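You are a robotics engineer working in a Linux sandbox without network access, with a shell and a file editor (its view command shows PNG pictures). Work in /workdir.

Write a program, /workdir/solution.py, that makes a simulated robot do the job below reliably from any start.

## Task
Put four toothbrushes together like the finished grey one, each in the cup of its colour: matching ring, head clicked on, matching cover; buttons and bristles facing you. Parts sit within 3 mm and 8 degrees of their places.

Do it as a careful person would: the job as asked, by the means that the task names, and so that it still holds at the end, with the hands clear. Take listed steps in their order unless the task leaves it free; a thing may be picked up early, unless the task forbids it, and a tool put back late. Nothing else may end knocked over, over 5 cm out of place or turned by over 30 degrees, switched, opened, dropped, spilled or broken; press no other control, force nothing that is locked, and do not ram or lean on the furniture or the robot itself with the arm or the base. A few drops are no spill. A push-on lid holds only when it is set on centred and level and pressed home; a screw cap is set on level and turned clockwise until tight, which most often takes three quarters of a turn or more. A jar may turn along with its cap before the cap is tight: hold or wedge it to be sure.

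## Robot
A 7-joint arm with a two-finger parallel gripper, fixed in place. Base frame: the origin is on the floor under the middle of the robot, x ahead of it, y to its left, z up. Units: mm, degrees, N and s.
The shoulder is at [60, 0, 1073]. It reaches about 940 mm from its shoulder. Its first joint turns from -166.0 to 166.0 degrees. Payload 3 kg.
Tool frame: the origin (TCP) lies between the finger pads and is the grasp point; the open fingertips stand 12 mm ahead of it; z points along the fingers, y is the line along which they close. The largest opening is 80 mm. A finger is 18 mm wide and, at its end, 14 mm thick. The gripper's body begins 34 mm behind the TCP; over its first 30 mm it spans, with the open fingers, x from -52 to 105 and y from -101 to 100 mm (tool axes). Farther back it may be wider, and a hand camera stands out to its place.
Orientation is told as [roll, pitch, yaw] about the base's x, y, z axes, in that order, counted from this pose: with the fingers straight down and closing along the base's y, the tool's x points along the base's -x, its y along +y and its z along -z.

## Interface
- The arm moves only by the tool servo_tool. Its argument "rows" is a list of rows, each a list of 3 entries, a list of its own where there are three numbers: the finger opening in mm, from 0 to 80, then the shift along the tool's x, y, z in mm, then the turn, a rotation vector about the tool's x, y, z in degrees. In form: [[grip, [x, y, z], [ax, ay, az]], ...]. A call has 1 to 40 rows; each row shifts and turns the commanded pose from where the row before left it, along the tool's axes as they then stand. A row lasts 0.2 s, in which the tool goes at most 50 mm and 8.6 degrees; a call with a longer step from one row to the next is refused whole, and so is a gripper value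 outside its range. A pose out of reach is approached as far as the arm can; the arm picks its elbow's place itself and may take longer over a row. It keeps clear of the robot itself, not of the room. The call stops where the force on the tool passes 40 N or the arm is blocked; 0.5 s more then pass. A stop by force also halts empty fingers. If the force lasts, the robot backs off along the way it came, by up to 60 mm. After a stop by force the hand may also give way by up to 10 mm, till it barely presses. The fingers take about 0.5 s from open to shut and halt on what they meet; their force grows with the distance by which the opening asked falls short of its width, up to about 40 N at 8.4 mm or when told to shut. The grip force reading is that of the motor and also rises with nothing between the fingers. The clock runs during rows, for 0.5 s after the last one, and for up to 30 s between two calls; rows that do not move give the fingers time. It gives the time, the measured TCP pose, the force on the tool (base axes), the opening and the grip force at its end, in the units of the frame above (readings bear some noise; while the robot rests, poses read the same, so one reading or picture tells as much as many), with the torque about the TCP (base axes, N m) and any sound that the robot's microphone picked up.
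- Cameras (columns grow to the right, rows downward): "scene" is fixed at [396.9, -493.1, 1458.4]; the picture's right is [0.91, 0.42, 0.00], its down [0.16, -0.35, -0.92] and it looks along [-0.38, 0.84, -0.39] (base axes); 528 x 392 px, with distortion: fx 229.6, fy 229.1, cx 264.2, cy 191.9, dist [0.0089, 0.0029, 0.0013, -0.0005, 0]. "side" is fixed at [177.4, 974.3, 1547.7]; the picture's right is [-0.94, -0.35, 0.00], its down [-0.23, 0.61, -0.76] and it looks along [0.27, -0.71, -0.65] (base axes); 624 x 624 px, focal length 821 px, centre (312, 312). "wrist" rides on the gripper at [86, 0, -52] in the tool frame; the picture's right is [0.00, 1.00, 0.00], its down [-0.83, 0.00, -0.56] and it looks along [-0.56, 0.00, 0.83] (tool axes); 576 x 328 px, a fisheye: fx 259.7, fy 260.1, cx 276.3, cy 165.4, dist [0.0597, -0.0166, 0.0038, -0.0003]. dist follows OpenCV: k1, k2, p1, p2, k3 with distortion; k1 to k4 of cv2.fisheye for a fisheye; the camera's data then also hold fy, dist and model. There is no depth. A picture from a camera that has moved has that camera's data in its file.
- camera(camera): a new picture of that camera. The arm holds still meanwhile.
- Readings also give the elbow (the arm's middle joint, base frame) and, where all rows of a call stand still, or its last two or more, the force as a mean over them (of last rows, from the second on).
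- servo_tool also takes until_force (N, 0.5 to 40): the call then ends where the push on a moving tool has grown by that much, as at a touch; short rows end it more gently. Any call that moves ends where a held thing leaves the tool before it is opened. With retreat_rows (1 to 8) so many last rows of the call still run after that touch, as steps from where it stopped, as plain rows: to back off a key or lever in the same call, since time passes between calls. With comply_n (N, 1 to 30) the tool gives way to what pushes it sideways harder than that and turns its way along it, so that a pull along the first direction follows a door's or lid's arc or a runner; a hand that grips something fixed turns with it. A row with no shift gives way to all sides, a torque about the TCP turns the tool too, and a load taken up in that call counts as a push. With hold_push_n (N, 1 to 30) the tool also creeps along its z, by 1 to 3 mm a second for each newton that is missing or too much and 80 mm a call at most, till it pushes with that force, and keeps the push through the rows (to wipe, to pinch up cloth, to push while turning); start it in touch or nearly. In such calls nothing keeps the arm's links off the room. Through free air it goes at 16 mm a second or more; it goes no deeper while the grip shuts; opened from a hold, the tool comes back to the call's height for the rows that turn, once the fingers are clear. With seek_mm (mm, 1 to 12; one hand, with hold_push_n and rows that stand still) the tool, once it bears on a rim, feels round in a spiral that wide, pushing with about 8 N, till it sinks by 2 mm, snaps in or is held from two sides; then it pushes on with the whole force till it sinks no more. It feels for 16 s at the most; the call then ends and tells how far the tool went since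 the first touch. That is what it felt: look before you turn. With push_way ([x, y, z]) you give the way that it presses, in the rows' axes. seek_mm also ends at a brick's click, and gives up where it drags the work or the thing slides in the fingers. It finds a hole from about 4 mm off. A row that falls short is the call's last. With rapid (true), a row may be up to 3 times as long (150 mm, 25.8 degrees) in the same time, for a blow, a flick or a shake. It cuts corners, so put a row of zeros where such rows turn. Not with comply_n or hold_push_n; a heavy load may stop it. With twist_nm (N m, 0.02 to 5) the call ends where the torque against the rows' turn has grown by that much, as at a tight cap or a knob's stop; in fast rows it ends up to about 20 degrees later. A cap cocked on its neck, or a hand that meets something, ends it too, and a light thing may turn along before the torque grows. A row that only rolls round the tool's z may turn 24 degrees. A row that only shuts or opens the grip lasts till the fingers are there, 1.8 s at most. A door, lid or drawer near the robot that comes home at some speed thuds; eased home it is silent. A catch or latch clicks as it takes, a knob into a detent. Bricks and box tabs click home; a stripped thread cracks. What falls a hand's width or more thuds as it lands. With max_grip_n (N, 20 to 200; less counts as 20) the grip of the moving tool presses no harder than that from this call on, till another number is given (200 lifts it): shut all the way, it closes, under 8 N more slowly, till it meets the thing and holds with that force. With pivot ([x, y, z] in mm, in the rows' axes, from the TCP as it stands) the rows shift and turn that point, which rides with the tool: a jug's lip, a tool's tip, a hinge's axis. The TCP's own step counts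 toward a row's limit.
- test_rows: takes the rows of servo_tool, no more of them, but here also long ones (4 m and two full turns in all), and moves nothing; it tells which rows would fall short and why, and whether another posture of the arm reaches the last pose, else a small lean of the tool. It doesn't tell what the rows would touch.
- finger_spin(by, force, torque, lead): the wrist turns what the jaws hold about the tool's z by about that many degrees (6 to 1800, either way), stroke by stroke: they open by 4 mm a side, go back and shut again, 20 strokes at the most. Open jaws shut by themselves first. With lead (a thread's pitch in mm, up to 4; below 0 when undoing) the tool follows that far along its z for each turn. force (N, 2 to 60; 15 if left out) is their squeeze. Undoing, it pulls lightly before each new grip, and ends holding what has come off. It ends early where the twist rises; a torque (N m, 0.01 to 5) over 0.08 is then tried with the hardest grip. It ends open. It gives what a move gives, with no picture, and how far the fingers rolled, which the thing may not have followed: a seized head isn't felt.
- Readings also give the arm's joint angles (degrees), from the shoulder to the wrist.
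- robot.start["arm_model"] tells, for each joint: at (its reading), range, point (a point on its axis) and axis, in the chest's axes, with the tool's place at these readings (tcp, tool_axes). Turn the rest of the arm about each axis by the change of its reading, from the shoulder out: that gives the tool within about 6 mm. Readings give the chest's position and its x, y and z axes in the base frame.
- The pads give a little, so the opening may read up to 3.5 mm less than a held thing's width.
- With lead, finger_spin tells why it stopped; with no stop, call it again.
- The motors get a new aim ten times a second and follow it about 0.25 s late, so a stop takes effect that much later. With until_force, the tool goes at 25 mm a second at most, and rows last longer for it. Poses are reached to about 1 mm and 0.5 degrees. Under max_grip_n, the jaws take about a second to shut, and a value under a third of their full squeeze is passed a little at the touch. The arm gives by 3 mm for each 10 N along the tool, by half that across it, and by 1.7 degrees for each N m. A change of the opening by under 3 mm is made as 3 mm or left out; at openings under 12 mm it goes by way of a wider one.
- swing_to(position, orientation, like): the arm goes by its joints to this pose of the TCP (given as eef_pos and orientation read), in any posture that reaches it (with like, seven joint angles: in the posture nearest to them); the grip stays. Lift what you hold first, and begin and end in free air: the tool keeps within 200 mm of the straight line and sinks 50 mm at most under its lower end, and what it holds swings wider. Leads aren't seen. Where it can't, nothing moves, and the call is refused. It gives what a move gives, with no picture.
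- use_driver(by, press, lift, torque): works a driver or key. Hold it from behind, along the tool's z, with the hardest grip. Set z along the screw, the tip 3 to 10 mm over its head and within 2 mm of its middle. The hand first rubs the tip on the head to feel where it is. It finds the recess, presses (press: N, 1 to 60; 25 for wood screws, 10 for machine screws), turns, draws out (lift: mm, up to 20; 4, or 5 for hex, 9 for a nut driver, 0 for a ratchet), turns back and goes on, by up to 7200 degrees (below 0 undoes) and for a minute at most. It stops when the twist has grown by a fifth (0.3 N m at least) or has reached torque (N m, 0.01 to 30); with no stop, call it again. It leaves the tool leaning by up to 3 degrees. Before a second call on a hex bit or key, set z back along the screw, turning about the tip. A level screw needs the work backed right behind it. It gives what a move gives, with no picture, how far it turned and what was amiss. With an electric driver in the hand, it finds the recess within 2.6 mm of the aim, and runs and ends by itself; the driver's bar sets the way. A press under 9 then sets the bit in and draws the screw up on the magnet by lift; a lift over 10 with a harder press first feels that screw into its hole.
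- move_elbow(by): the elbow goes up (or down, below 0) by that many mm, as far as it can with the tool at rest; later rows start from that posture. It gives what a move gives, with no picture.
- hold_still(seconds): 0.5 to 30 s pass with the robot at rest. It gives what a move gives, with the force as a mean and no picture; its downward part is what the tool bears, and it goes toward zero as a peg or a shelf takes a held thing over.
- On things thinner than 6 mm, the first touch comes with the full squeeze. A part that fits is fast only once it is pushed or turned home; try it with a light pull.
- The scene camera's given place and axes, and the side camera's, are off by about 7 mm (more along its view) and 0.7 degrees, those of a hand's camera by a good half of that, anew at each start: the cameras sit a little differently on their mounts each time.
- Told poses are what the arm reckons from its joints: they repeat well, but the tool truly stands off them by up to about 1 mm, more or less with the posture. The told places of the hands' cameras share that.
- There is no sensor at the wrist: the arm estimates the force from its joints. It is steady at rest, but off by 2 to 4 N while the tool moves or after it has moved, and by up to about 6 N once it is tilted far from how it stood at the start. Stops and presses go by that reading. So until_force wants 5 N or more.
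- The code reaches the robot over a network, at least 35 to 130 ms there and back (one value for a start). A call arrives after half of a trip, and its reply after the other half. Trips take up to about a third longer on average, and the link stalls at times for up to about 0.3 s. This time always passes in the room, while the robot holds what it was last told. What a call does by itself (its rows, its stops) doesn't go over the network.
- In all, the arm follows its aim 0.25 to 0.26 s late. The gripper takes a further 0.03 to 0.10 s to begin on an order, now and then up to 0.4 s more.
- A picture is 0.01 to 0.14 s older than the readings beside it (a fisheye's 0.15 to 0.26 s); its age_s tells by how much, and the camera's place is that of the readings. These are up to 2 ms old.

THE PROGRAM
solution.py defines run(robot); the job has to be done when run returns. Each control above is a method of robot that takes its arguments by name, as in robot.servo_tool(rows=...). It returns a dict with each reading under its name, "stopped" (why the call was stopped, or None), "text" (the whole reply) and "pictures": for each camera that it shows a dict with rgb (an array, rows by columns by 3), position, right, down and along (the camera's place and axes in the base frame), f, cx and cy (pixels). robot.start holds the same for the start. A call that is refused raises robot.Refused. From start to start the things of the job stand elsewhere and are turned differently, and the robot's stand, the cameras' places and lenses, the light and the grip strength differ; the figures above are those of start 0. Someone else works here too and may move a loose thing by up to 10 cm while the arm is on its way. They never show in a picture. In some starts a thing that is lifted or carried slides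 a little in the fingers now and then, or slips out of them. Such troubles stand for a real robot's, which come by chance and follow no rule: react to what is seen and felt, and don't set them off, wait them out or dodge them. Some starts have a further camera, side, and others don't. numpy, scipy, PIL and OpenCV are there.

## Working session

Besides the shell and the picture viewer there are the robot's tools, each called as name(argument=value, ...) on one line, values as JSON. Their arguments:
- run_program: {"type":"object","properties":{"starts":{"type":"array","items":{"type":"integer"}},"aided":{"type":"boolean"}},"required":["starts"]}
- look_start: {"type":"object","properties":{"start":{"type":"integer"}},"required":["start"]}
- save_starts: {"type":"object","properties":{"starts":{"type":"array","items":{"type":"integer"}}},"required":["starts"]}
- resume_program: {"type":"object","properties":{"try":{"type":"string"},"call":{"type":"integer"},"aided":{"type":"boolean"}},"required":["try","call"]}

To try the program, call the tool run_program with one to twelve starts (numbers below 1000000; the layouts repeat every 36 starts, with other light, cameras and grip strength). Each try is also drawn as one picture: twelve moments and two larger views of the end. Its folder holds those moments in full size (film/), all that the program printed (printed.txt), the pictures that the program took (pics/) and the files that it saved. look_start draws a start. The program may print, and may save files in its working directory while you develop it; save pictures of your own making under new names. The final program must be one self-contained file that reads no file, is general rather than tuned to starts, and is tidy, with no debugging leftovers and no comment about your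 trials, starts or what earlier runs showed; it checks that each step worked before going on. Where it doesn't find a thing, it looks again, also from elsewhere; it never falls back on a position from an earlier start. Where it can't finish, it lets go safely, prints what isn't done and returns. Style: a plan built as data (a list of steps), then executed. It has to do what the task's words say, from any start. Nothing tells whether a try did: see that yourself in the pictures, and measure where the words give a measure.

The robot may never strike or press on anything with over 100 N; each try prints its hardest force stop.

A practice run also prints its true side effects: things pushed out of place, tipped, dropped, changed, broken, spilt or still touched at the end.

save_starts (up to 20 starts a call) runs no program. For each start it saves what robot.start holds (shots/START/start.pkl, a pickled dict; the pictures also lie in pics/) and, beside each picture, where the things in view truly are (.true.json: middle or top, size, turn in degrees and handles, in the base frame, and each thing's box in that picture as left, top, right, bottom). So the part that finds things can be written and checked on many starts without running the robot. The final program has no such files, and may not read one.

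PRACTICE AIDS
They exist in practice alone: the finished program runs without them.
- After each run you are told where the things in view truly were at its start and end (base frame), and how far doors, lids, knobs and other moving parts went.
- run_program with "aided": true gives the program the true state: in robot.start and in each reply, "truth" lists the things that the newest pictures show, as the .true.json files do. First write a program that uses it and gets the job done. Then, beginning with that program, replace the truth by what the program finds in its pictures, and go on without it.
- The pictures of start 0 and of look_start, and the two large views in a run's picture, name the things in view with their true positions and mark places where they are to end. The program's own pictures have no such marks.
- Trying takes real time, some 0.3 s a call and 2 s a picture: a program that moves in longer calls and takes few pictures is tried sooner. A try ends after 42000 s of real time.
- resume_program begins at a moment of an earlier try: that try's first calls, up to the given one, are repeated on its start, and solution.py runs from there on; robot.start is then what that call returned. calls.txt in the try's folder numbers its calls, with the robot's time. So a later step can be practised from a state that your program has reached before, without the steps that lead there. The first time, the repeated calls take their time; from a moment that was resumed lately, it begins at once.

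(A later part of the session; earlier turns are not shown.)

View /workdir/v/a.png

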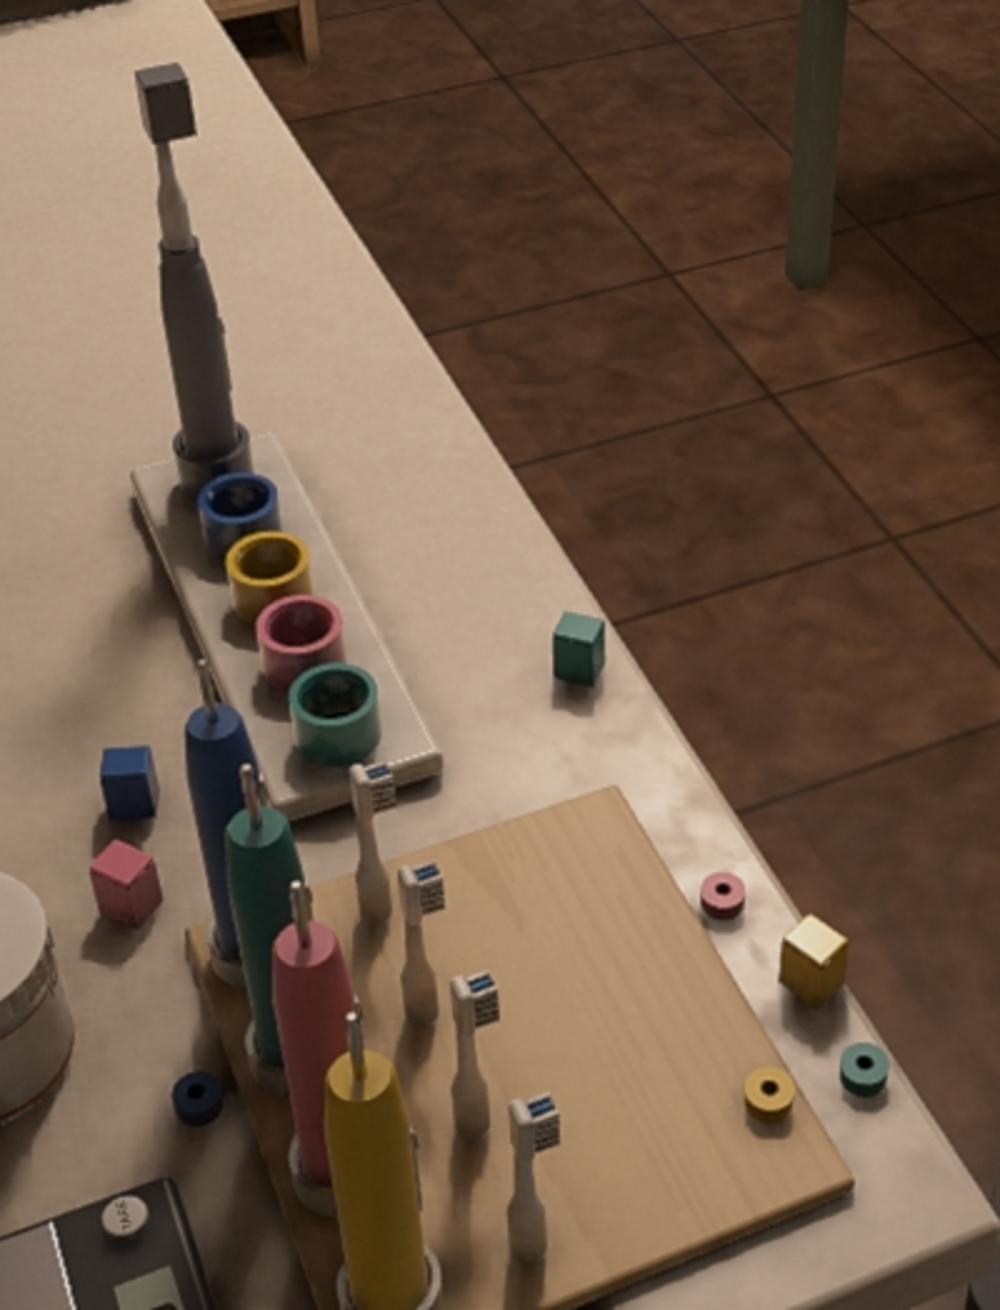

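View /workdir/v/side0.png

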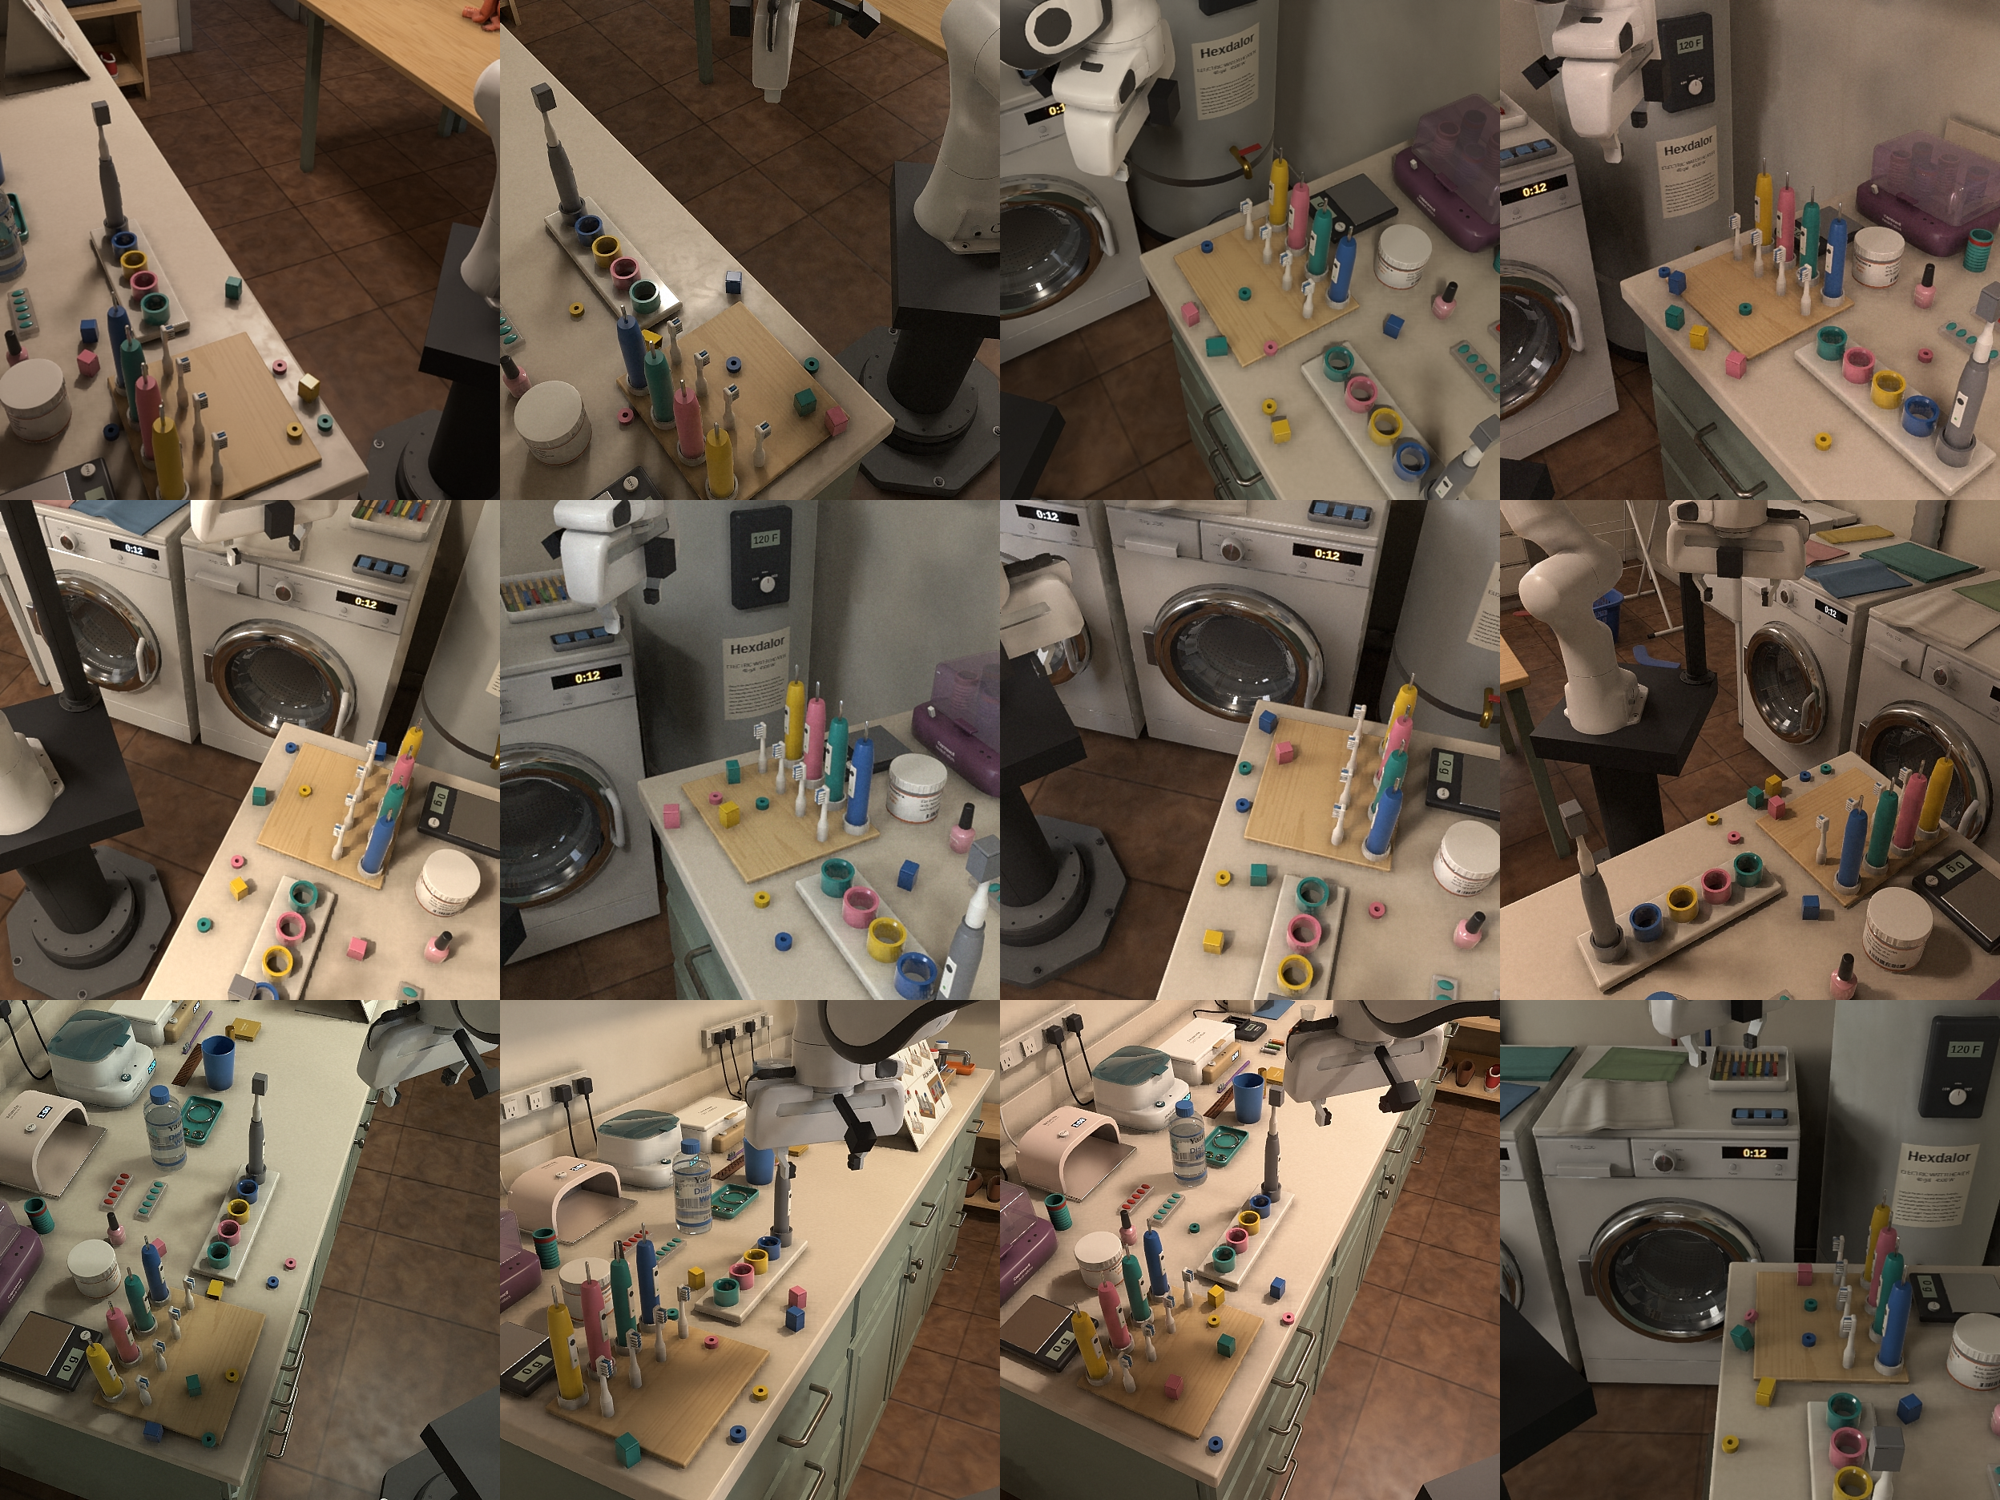

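View /workdir/v/side1.png

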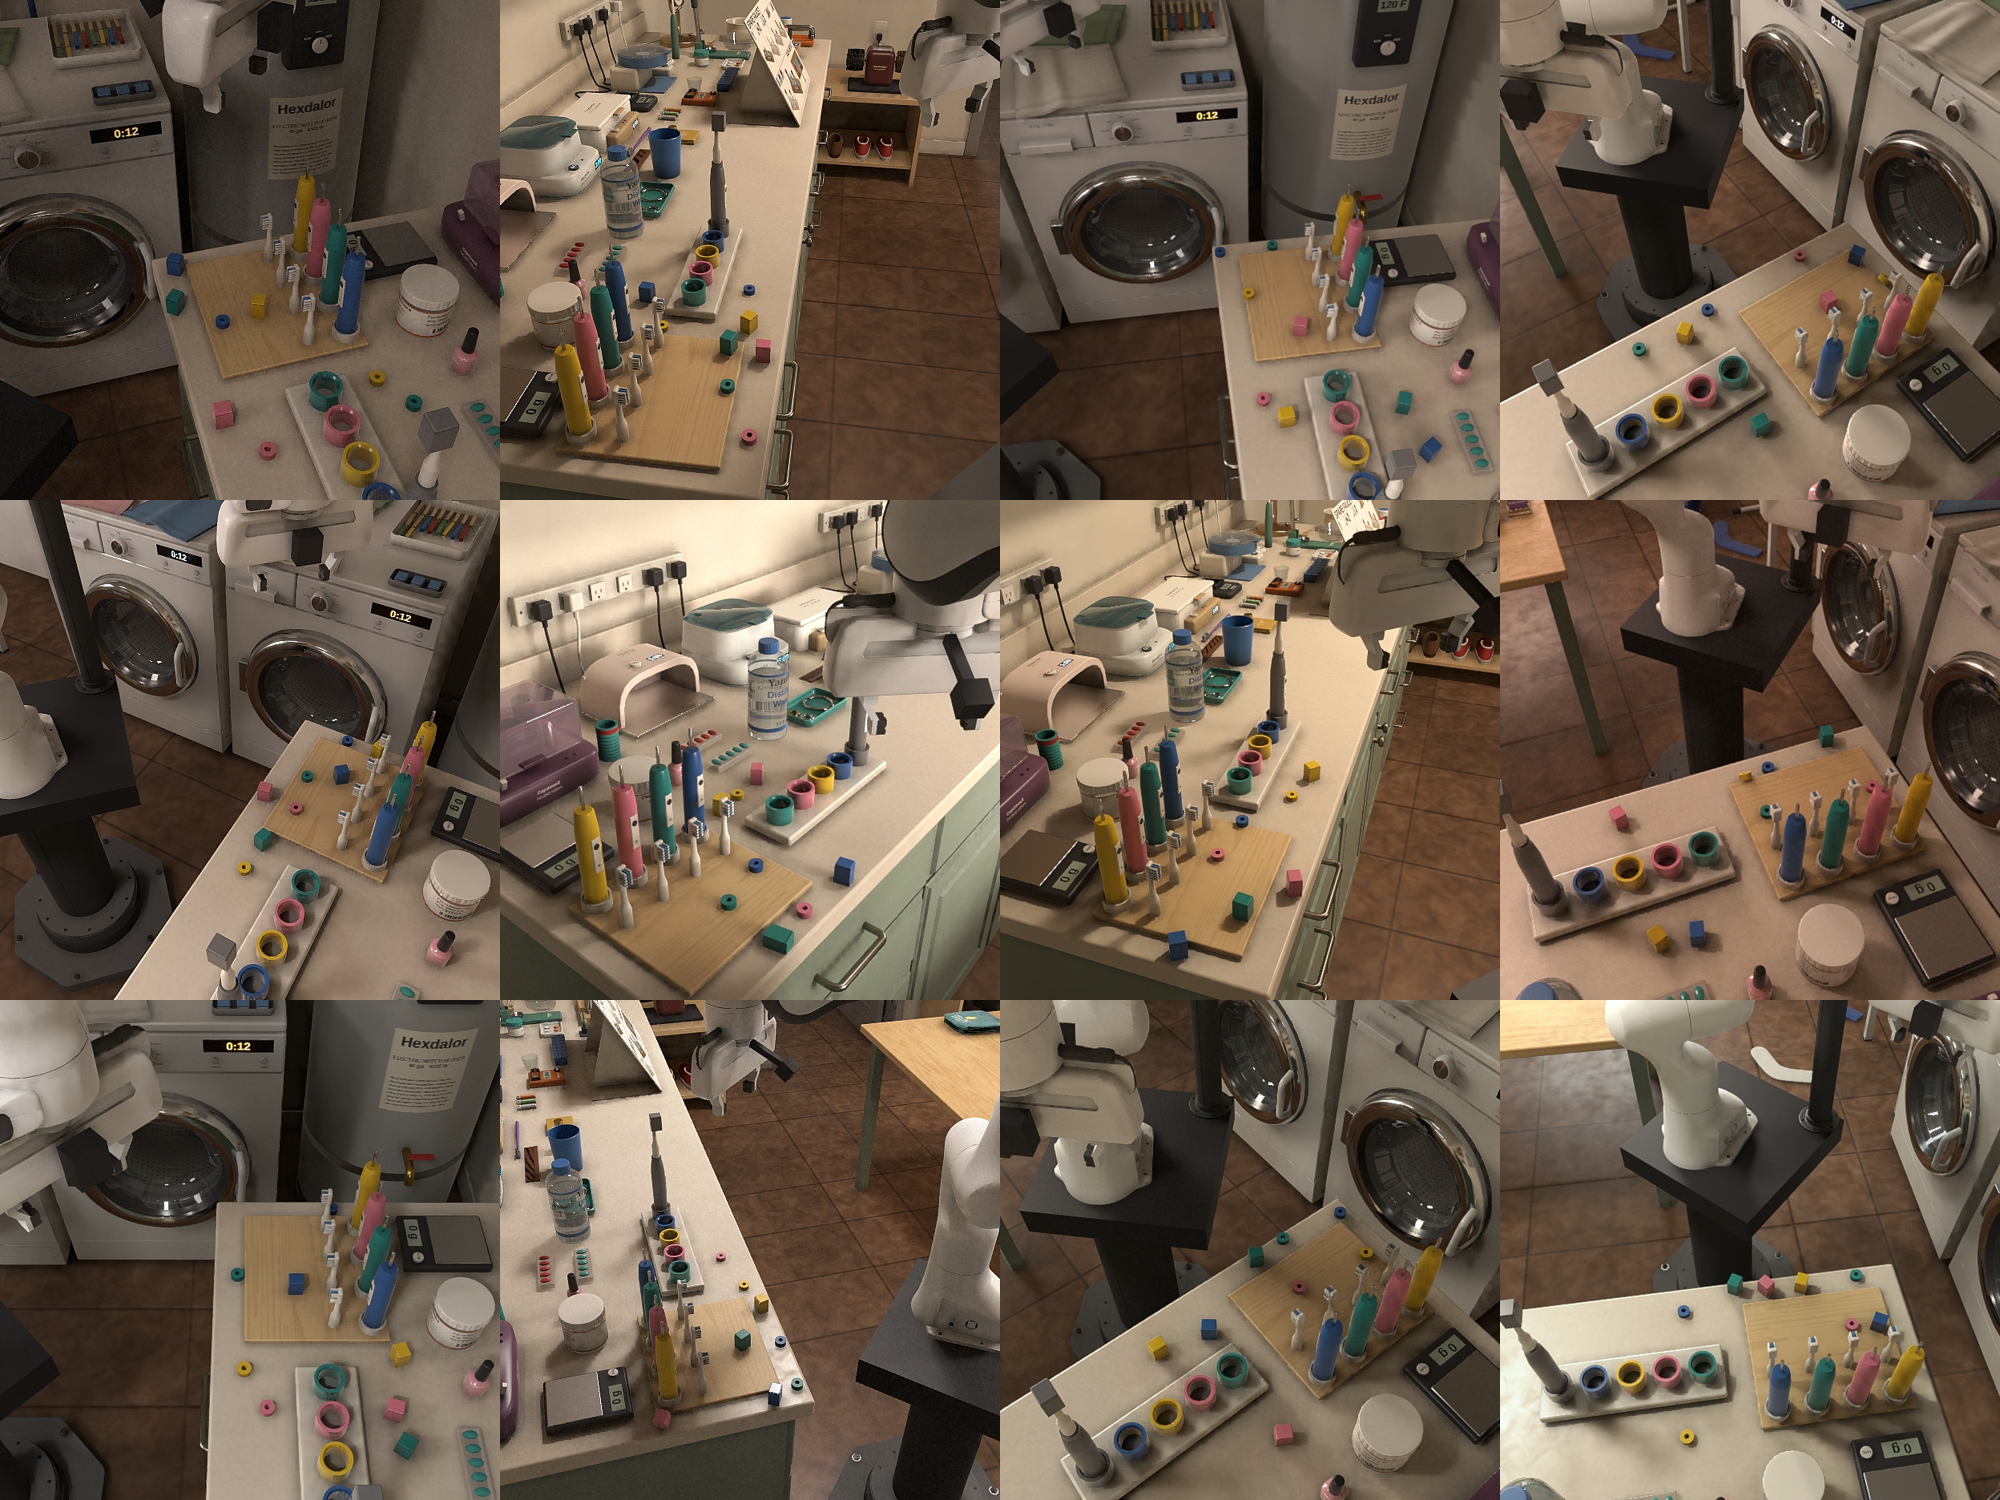

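look_start(start=11)

```text
t: 0.0
eef_pos: [176.6, 487.6, 1197.3]
orientation: [0.0, 0.0, -0.1]
ft_force: [0.0, 0.0, 0.0]
torque: [0.0, 0.0, 0.0]
gripper_width: 80.0
grasp_force: 0.0
joint angles: [75.1, -11.0, 1.3, 112.3, 0.3, 78.7, 76.4]
elbow: [63.9, 21.2, 1399.1]
chest position: [0.0, -0.0, 1073.1]
chest axes: [[1.0, 0.0, 0.0], [0.0, 1.0, 0.0], [0.0, 0.0, 1.0]]
pictures: runs/003_start11/pics/000_scene.png, runs/003_start11/pics/000_wrist.png, runs/003_start11/pics/000_side.png
```

View /workdir/runs/003_start11/pics/000_side.png

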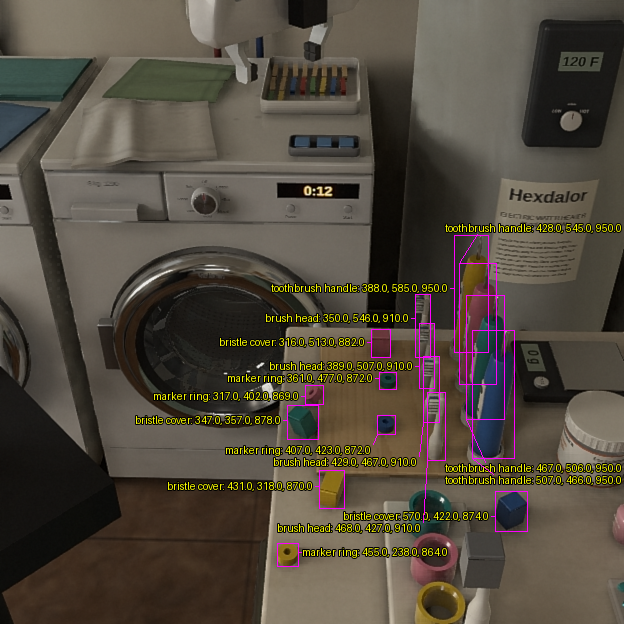

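```bash
cd /workdir; python3 - <<'E'
from PIL import Image
W=Image.new('RGB',(3*576,4*328))
for i in range(12):
    W.paste(Image.open(f'shots/{i}/pics/000_wrist.png'),((i%3)*576,(i//3)*328))
W.save(f'v/a.png')
W=Image.new('RGB',(3*528,4*392))
for i in range(12):
    W.paste(Image.open(f'shots/{i}/pics/000_scene.png'),((i%3)*528,(i//3)*392))
W.save(f'v/b.png')
E
```

```text
(no output)
```

View /workdir/v/a.png

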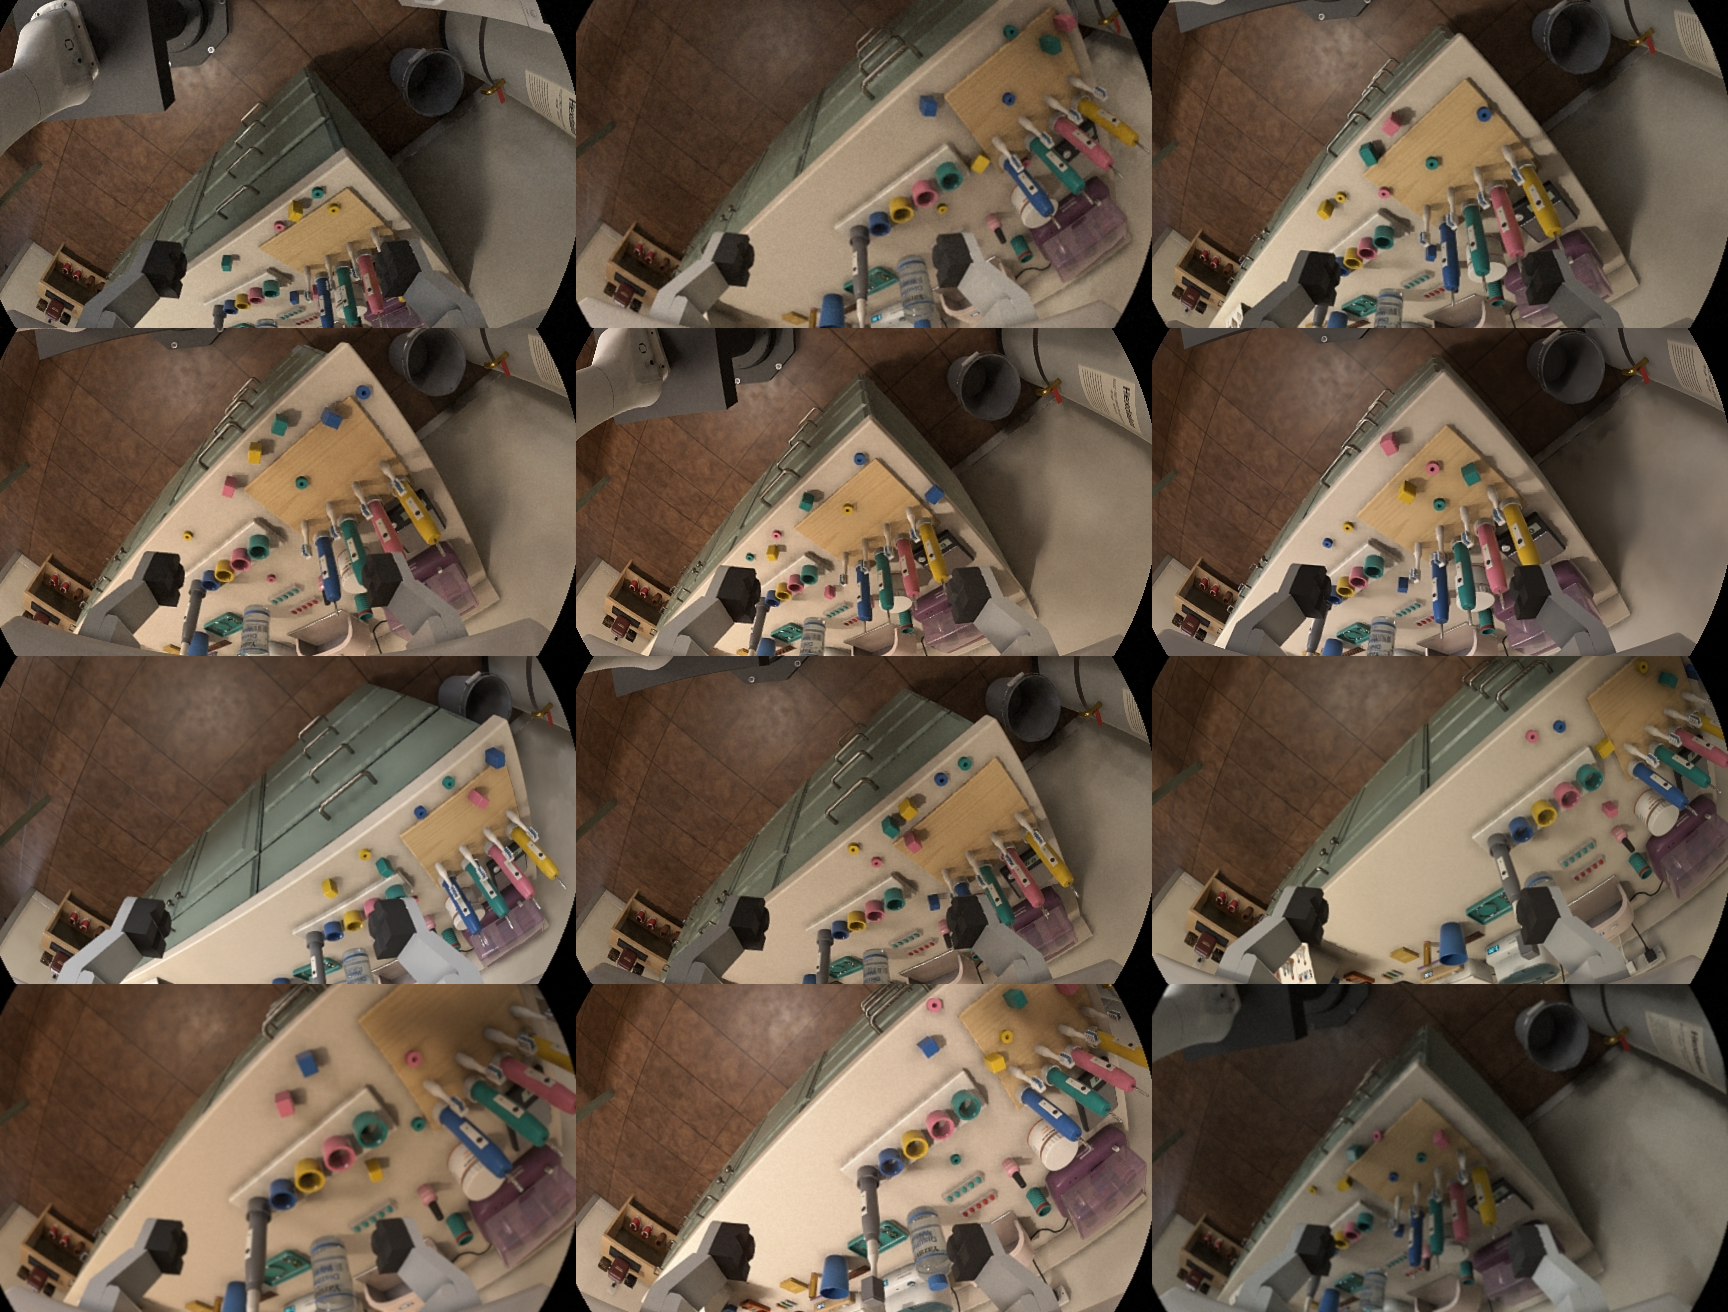

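View /workdir/v/b.png

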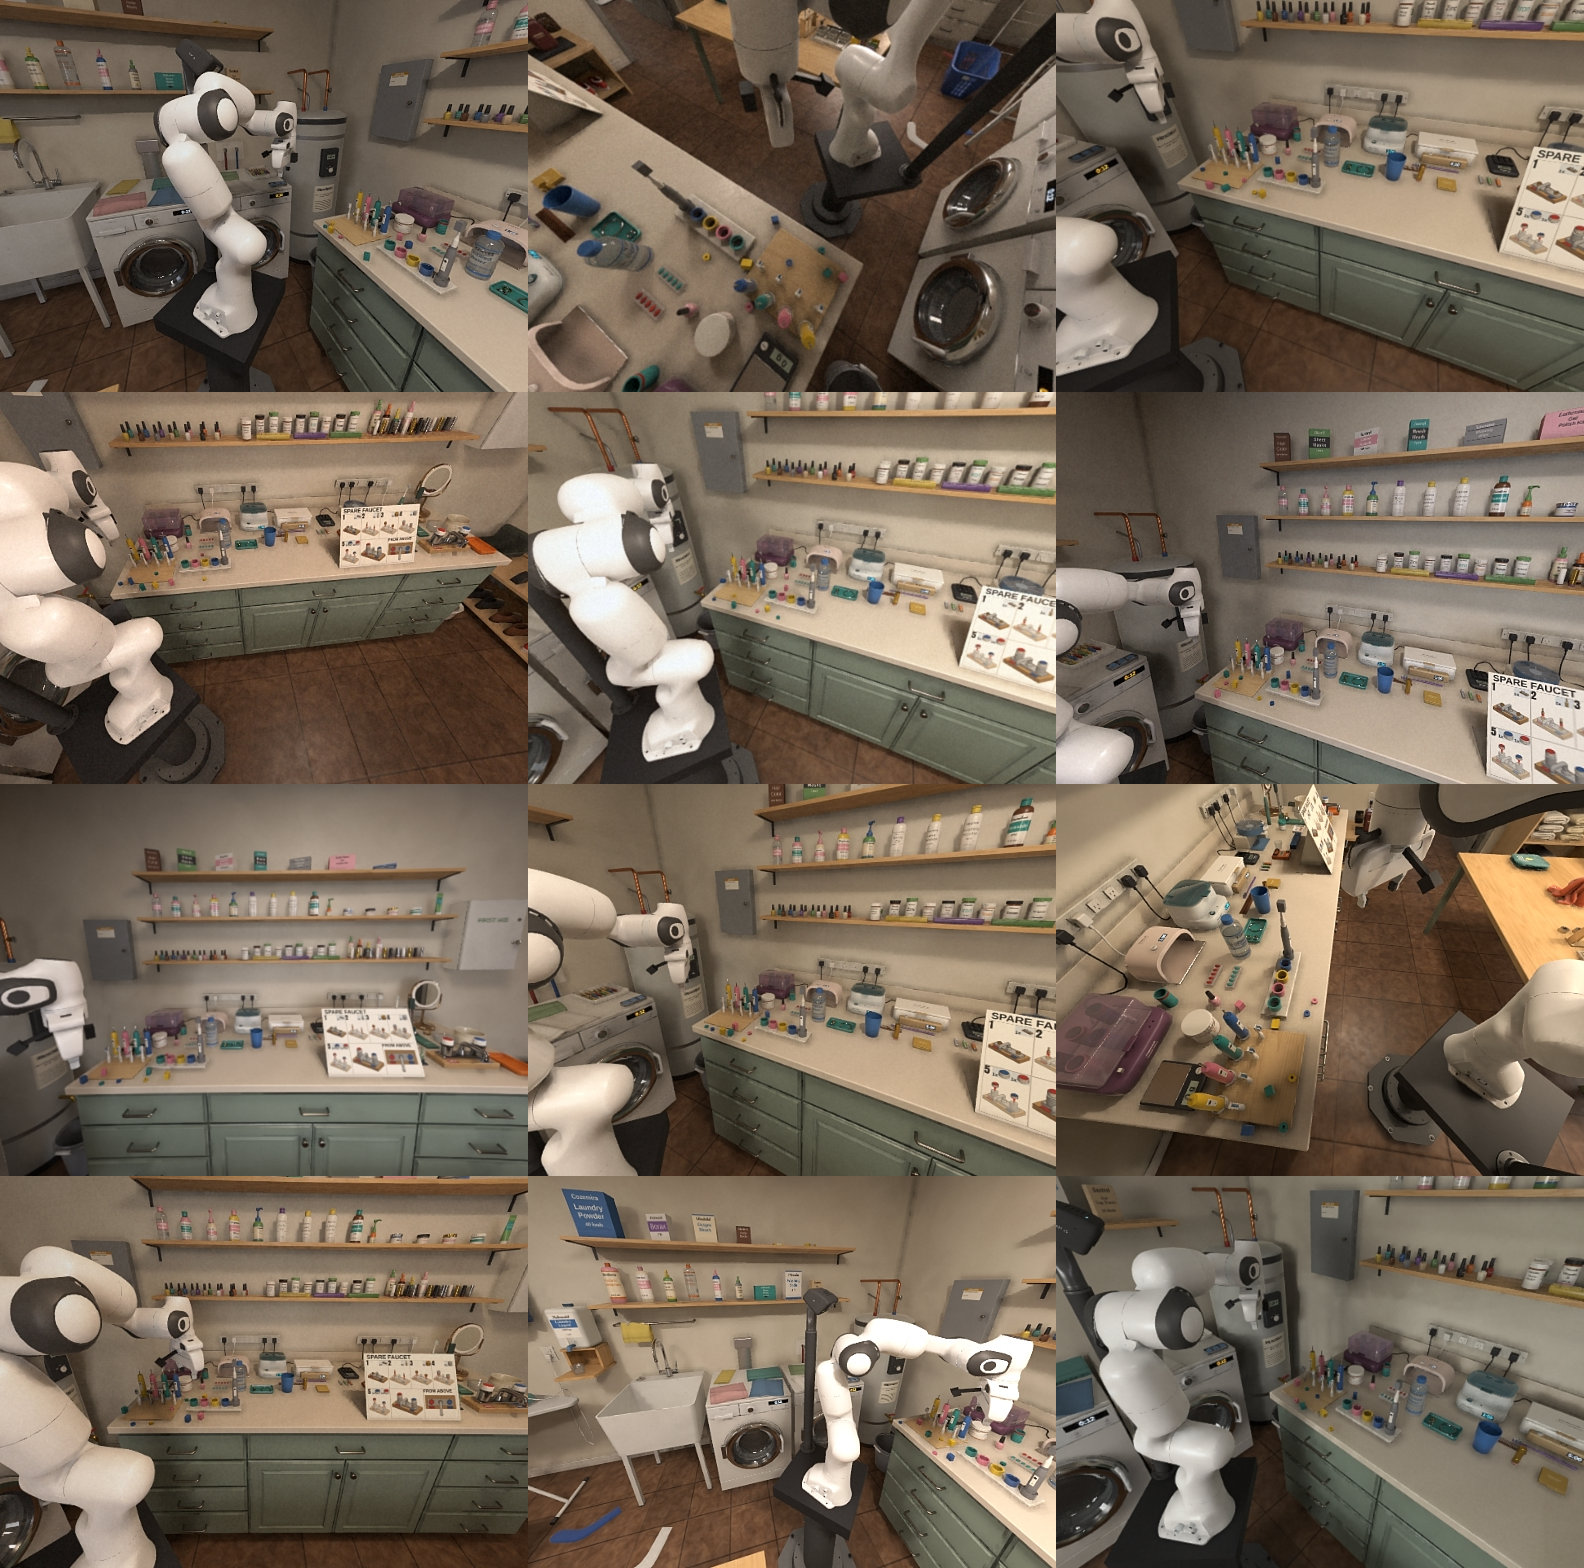

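```bash
cd /workdir
cat > devlib.py <<'E'
import numpy as np, pickle, time, os
from scipy.spatial.transform import Rotation as Rot
DOWN=np.diag([-1.,1.,-1.])
def rot(axis,deg): return Rot.from_rotvec(np.radians(deg)*np.asarray(axis,float)).as_matrix()
def ori2R(o): return Rot.from_euler('xyz',o,degrees=True).as_matrix()@DOWN
def toolR(yaw,pitch=0,roll=0):
    # pitch>0: fingers swing toward tool -x (away from camera side)
    return rot([0,0,1],yaw)@DOWN@rot([0,1,0],-pitch)@rot([1,0,0],roll)
class Dev:
    def __init__(s,robot):
        s.r=robot; s.last=robot.start
        s.p=np.array(s.last['eef_pos']); s.R=ori2R(s.last['orientation']); s.g=s.last['gripper_width']; s.n=0; s.log=[]
    def rows(s,p,R,step=40,turn=8):
        rv=Rot.from_matrix(s.R.T@R).as_rotvec(degrees=True)
        n=max(1,int(np.ceil(max(np.linalg.norm(p-s.p)/step,np.linalg.norm(rv)/turn))))
        out=[];Rc=s.R;dR=Rot.from_rotvec(rv/n,degrees=True).as_matrix()
        for i in range(n):
            out.append([float(s.g),(Rc.T@(p-s.p)/n).tolist(),(rv/n).tolist()]);Rc=Rc@dR
        return out
    def go(s,p=None,R=None,g=None,step=40,turn=8,quiet=False,**kw):
        p=s.p if p is None else np.array(p,float); R=s.R if R is None else R
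        if g is not None: s.g=g
        rows=s.rows(p,R,step,turn)
        for i in range(0,len(rows),40):
            t=time.time()
            s.last=s.r.servo_tool(rows=rows[i:i+40],**kw)
            if s.last['stopped']: break
        L=s.last
        pm=np.array(L['eef_pos']);Rm=ori2R(L['orientation'])
        if not quiet: print('go',np.round(p,1),'err',np.round(pm-p,2),np.round(Rot.from_matrix(Rm@R.T).as_rotvec(degrees=True),2),'F',L['ft_force'],'w',L['gripper_width'],L['grasp_force'],'t',L['t'],L['stopped'],list(L['pictures']),'%.1fs'%(time.time()-t))
        s.p,s.R=pm,Rm
        return L
    def snap(s,cam='wrist',tag=''):
        L=s.r.camera(camera=cam)
        d=dict(L['pictures'][cam]); d.update(p=np.array(L.get('eef_pos',s.last['eef_pos'])),ori=L.get('orientation',s.last['orientation']),w=s.last['gripper_width'],cam=cam,tag=tag,truth=L.get('truth'),q=s.last['joint angles'])
        pickle.dump(d,open('snap%03d.pkl'%s.n,'wb')); s.n+=1
        return L
E
cat > exp.py <<'E'
def run(robot):
    d=Dev(robot)
    print(os.getcwd(), os.path.exists('/workdir/devlib.py'))
    U=np.array([1,-1,0])/2**.5;V=np.array([1,1,0])/2**.5;Z=np.array([0,0,1.])
    O=np.array([404,587,0.])
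    P=lambda u,v,z:O+u*U+v*V+z*Z
    L=d.go(P(80,-200,1200),toolR(45)); print(L['text'])
    L=d.snap(); print(L['text'],L.keys())
    d.go(P(80,-50,1200)); d.snap()
    d.go(P(200,-50,1200),toolR(45,-30)); d.snap()
    d.go(P(350,-50,1200),toolR(45,-30)); d.snap()
    d.go(P(350,-200,1200),toolR(45,0)); d.snap(); d.snap('side')
    d.go(P(112,0,1060),toolR(45,0)); d.snap(); d.snap('side')
    d.go(g=40); d.snap()
    d.go(g=20); d.snap()
    d.go(g=0); d.snap()
    d.go(g=80,R=toolR(135)); d.snap(); d.snap('side')
    d.go(R=toolR(225)); d.snap(); d.snap('side')
    print(d.last['text'])
E
cat devlib.py exp.py > solution.py
```

```text
(no output)
```

run_program(starts=[3], aided=true)

```text
start 3: the program ran to its end; ended at 21 s after 26 calls; force stops 0; side effects: none; picture: runs/004_start3/film.png
truly, at the start (base frame, mm): toothbrush handle middle [484.0, 508.0, 950.0], turned -45.0 degrees; marker ring middle [401.0, 421.0, 872.0], turned -150.0 degrees; bristle cover middle [306.0, 385.0, 874.0], turned 72.0 degrees; toothbrush handle middle [444.0, 547.0, 950.0], turned -45.0 degrees; marker ring middle [652.0, 371.0, 864.0], turned 60.0 degrees; bristle cover middle [407.0, 307.0, 874.0], turned -110.0 degrees; toothbrush handle middle [404.0, 587.0, 950.0], turned -45.0 degrees; marker ring middle [526.0, 211.0, 864.0], turned 101.0 degrees; bristle cover middle [349.0, 350.0, 874.0], turned -98.0 degrees; toothbrush handle middle [523.0, 468.0, 950.0], turned -45.0 degrees; marker ring middle [258.0, 500.0, 864.0], turned -176.0 degrees; bristle cover middle [292.0, 454.0, 882.0], turned 160.0 degrees; brush head middle [366.0, 548.0, 910.0], turned -45.0 degrees; brush head middle [405.0, 509.0, 910.0], turned -45.0 degrees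; brush head middle [445.0, 469.0, 910.0], turned -45.0 degrees; brush head middle [485.0, 430.0, 910.0], turned -45.0 degrees
truly, at the end (base frame, mm): toothbrush handle middle [484.0, 508.0, 950.0], turned -45.0 degrees; marker ring middle [401.0, 421.0, 872.0], turned -150.0 degrees; bristle cover middle [306.0, 385.0, 874.0], turned 72.0 degrees; toothbrush handle middle [444.0, 547.0, 950.0], turned -45.0 degrees; marker ring middle [652.0, 371.0, 864.0], turned 60.0 degrees; bristle cover middle [407.0, 307.0, 874.0], turned -110.0 degrees; toothbrush handle middle [404.0, 587.0, 950.0], turned -45.0 degrees; marker ring middle [526.0, 211.0, 864.0], turned 101.0 degrees; bristle cover middle [349.0, 350.0, 874.0], turned -98.0 degrees; toothbrush handle middle [523.0, 468.0, 950.0], turned -45.0 degrees; marker ring middle [258.0, 500.0, 864.0], turned -176.0 degrees; bristle cover middle [292.0, 454.0, 882.0], turned 160.0 degrees; brush head middle [366.0, 548.0, 910.0], turned -45.0 degrees; brush head middle [405.0, 509.0, 910.0], turned -45.0 degrees; brush head middle [445.0, 469.0, 910.0], turned -45.0 degrees; brush head middle [485.0, 430.0, 910.0], turned -45.0 degrees
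/workdir/runs/004_start3 True
go [ 319.1  389.  1200. ] err [-0.05  0.39 -0.1 ] [0.07 0.07 0.4 ] F [0.6, 0.7, -0.5] w 79.9 0.1 t 1.8 None [] 0.9s
t: 1.8
eef_pos: [319.1, 389.4, 1199.9]
orientation: [0.1, 0.0, 45.4]
ft_force: [0.6, 0.7, -0.5]
torque: [0.04, -0.1, 0.08]
gripper_width: 79.9
grasp_force: 0.1
joint angles: [70.8, -17.4, -12.5, 117.9, -3.7, 79.1, 14.2]
elbow: [71.1, -22.1, 1399.1]
joints allow a turn about the tool's z of: [110.0, -270.0]
chest position: [0.0, -0.1, 1072.8]
chest axes: [[1.0, 0.0, 0.0], [0.0, 1.0, 0.0], [0.0, 0.0, 1.0]]
taken dict_keys(['stopped', 'text', 'taken', 'truth', 'pictures'])
go [ 425.2  495.1 1200. ] err [ 0.99 -1.08  0.1 ] [-0.07  0.07 -0.3 ] F [-0.5, 0.0, -0.5] w 79.9 0.1 t 3.2 None [] 0.7s
go [ 510.1  410.2 1200. ] err [-5.57  5.18 -0.2 ] [ 1.35 -1.48 -0.15] F [-0.4, 0.0, 2.3] w 79.9 0.0 t 5.0 None [] 0.9s
go [ 616.1  304.2 1200. ] err [-92.73  88.64  -1.5 ] [ 1.   -1.12 -0.05] F [-1.2, 1.1, 2.5] w 79.9 0.1 t 6.1 None [] 0.7s
go [ 510.1  198.1 1200. ] err [-0.47  0.31 -0.3 ] [ 0.14 -0.   -0.1 ] F [0.4, 2.1, 0.0] w 79.9 0.0 t 8.2 None [] 1.0s
go [ 483.2  507.8 1060. ] err [0.7 0.3 0.4] [-0.14 -0.28  0.2 ] F [0.8, 0.3, 1.7] w 79.9 0.1 t 10.8 None [] 1.2s
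go [ 483.9  508.1 1060.4] err [ 0.1 -0.8 -0.7] [0.07 0.07 0.  ] F [0.1, 0.7, 0.3] w 40.1 0.1 t 12.1 None [] 0.5s
go [ 484.   507.3 1059.7] err [0.  0.1 0. ] [0. 0. 0.] F [0.1, 0.7, 0.4] w 20.1 0.0 t 13.2 None [] 0.5s
go [ 484.   507.4 1059.7] err [ 0.  -0.1  0. ] [0. 0. 0.] F [0.1, 0.8, 0.5] w 0.0 24.2 t 14.4 None [] 0.5s
go [ 484.   507.3 1059.7] err [ 0.1 -0.2  0. ] [0.21 0.07 0.1 ] F [0.3, 0.1, 0.5] w 79.9 0.0 t 17.5 None [] 1.4s
go [ 484.1  507.1 1059.7] err [0.1 0.  0.2] [-0.07 -0.07 -0.3 ] F [-0.2, -0.3, -0.7] w 79.9 0.0 t 20.7 None [] 1.5s
t: 20.7
eef_pos: [484.2, 507.1, 1059.9]
orientation: [0.1, 0.0, -135.3]
ft_force: [-0.2, -0.3, -0.7]
torque: [-0.06, -0.04, 0.01]
gripper_width: 79.9
grasp_force: 0.0
joint angles: [31.3, 21.8, 22.2, 92.4, -8.8, 67.6, -169.2]
elbow: [204.2, 124.0, 1338.1]
joints allow a turn about the tool's z of: [300.0, -40.0]
chest position: [0.0, -0.1, 1072.8]
chest axes: [[1.0, 0.0, 0.0], [0.0, 1.0, 0.0], [0.0, 0.0, 1.0]]
```

```bash
cd /workdir; ls runs/004_start3 runs/004_start3/pics; cat runs/004_start3/calls.txt | cut -c1-200 | head -12; cat > sheet.py <<'E'
import sys,pickle,glob,numpy as np
from PIL import Image
def sheet(ims,cols,out,s=1):
    w=max(i.width for i in ims);h=max(i.height for i in ims)
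    W=Image.new('RGB',(cols*w,((len(ims)+cols-1)//cols)*h))
    for i,im in enumerate(ims): W.paste(im,((i%cols)*w,(i//cols)*h))
    if s!=1: W=W.resize((int(W.width*s),int(W.height*s)),Image.BICUBIC)
    W.save(out)
if __name__=='__main__':
    run,cam,cols,s,out=sys.argv[1:6]
    fs=sorted(glob.glob(f'{run}/pics/*_{cam}.png'))
    if len(sys.argv)>6: fs=eval('fs['+sys.argv[6]+']') if ':' in sys.argv[6] else [fs[int(i)] for i in sys.argv[6].split(',')]
    print([f.split('/')[-1] for f in fs])
    ims=[Image.open(f) for f in fs]
    if len(sys.argv)>7: ims=[i.crop(eval(sys.argv[7])) for i in ims]
    sheet(ims,int(cols),out,float(s))
E
python3 sheet.py runs/004_start3 wrist 3 1.1 v/a.png;  python3 sheet.py runs/004_start3 side 2 1.3 v/b.png -4:
```

```text
runs/004_start3:
calls.txt
film
film.png
pics
printed.txt
snap000.pkl
snap001.pkl
snap002.pkl
snap003.pkl
snap004.pkl
snap005.pkl
snap006.pkl
snap007.pkl
snap008.pkl
snap009.pkl
snap010.pkl
snap011.pkl
snap012.pkl
snap013.pkl
snap014.pkl
solution.py

runs/004_start3/pics:
000_scene.json
000_scene.png
000_side.json
000_side.png
000_wrist.json
000_wrist.png
002_wrist.json
002_wrist.png
004_wrist.json
004_wrist.png
006_wrist.json
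006_wrist.png
009_wrist.json
009_wrist.png
011_wrist.json
011_wrist.png
012_side.json
012_side.png
015_wrist.json
015_wrist.png
016_side.json
016_side.png
018_wrist.json
018_wrist.png
020_wrist.json
020_wrist.png
022_wrist.json
022_wrist.png
025_wrist.json
025_wrist.png
026_side.json
026_side.png
028_wrist.json
028_wrist.png
029_side.json
029_side.png
1 1.8 s servo_tool
2 1.9 s camera
3 3.2 s servo_tool
4 3.3 s camera
5 5.0 s servo_tool
6 5.0 s camera
7 6.1 s servo_tool
8 6.2 s camera
9 8.2 s servo_tool
10 8.3 s camera
11 8.4 s camera
12 10.8 s servo_tool
['000_wrist.png', '002_wrist.png', '004_wrist.png', '006_wrist.png', '009_wrist.png', '011_wrist.png', '015_wrist.png', '018_wrist.png', '020_wrist.png', '022_wrist.png', '025_wrist.png', '028_wrist.png']
['012_side.png', '016_side.png', '026_side.png', '029_side.png']
```

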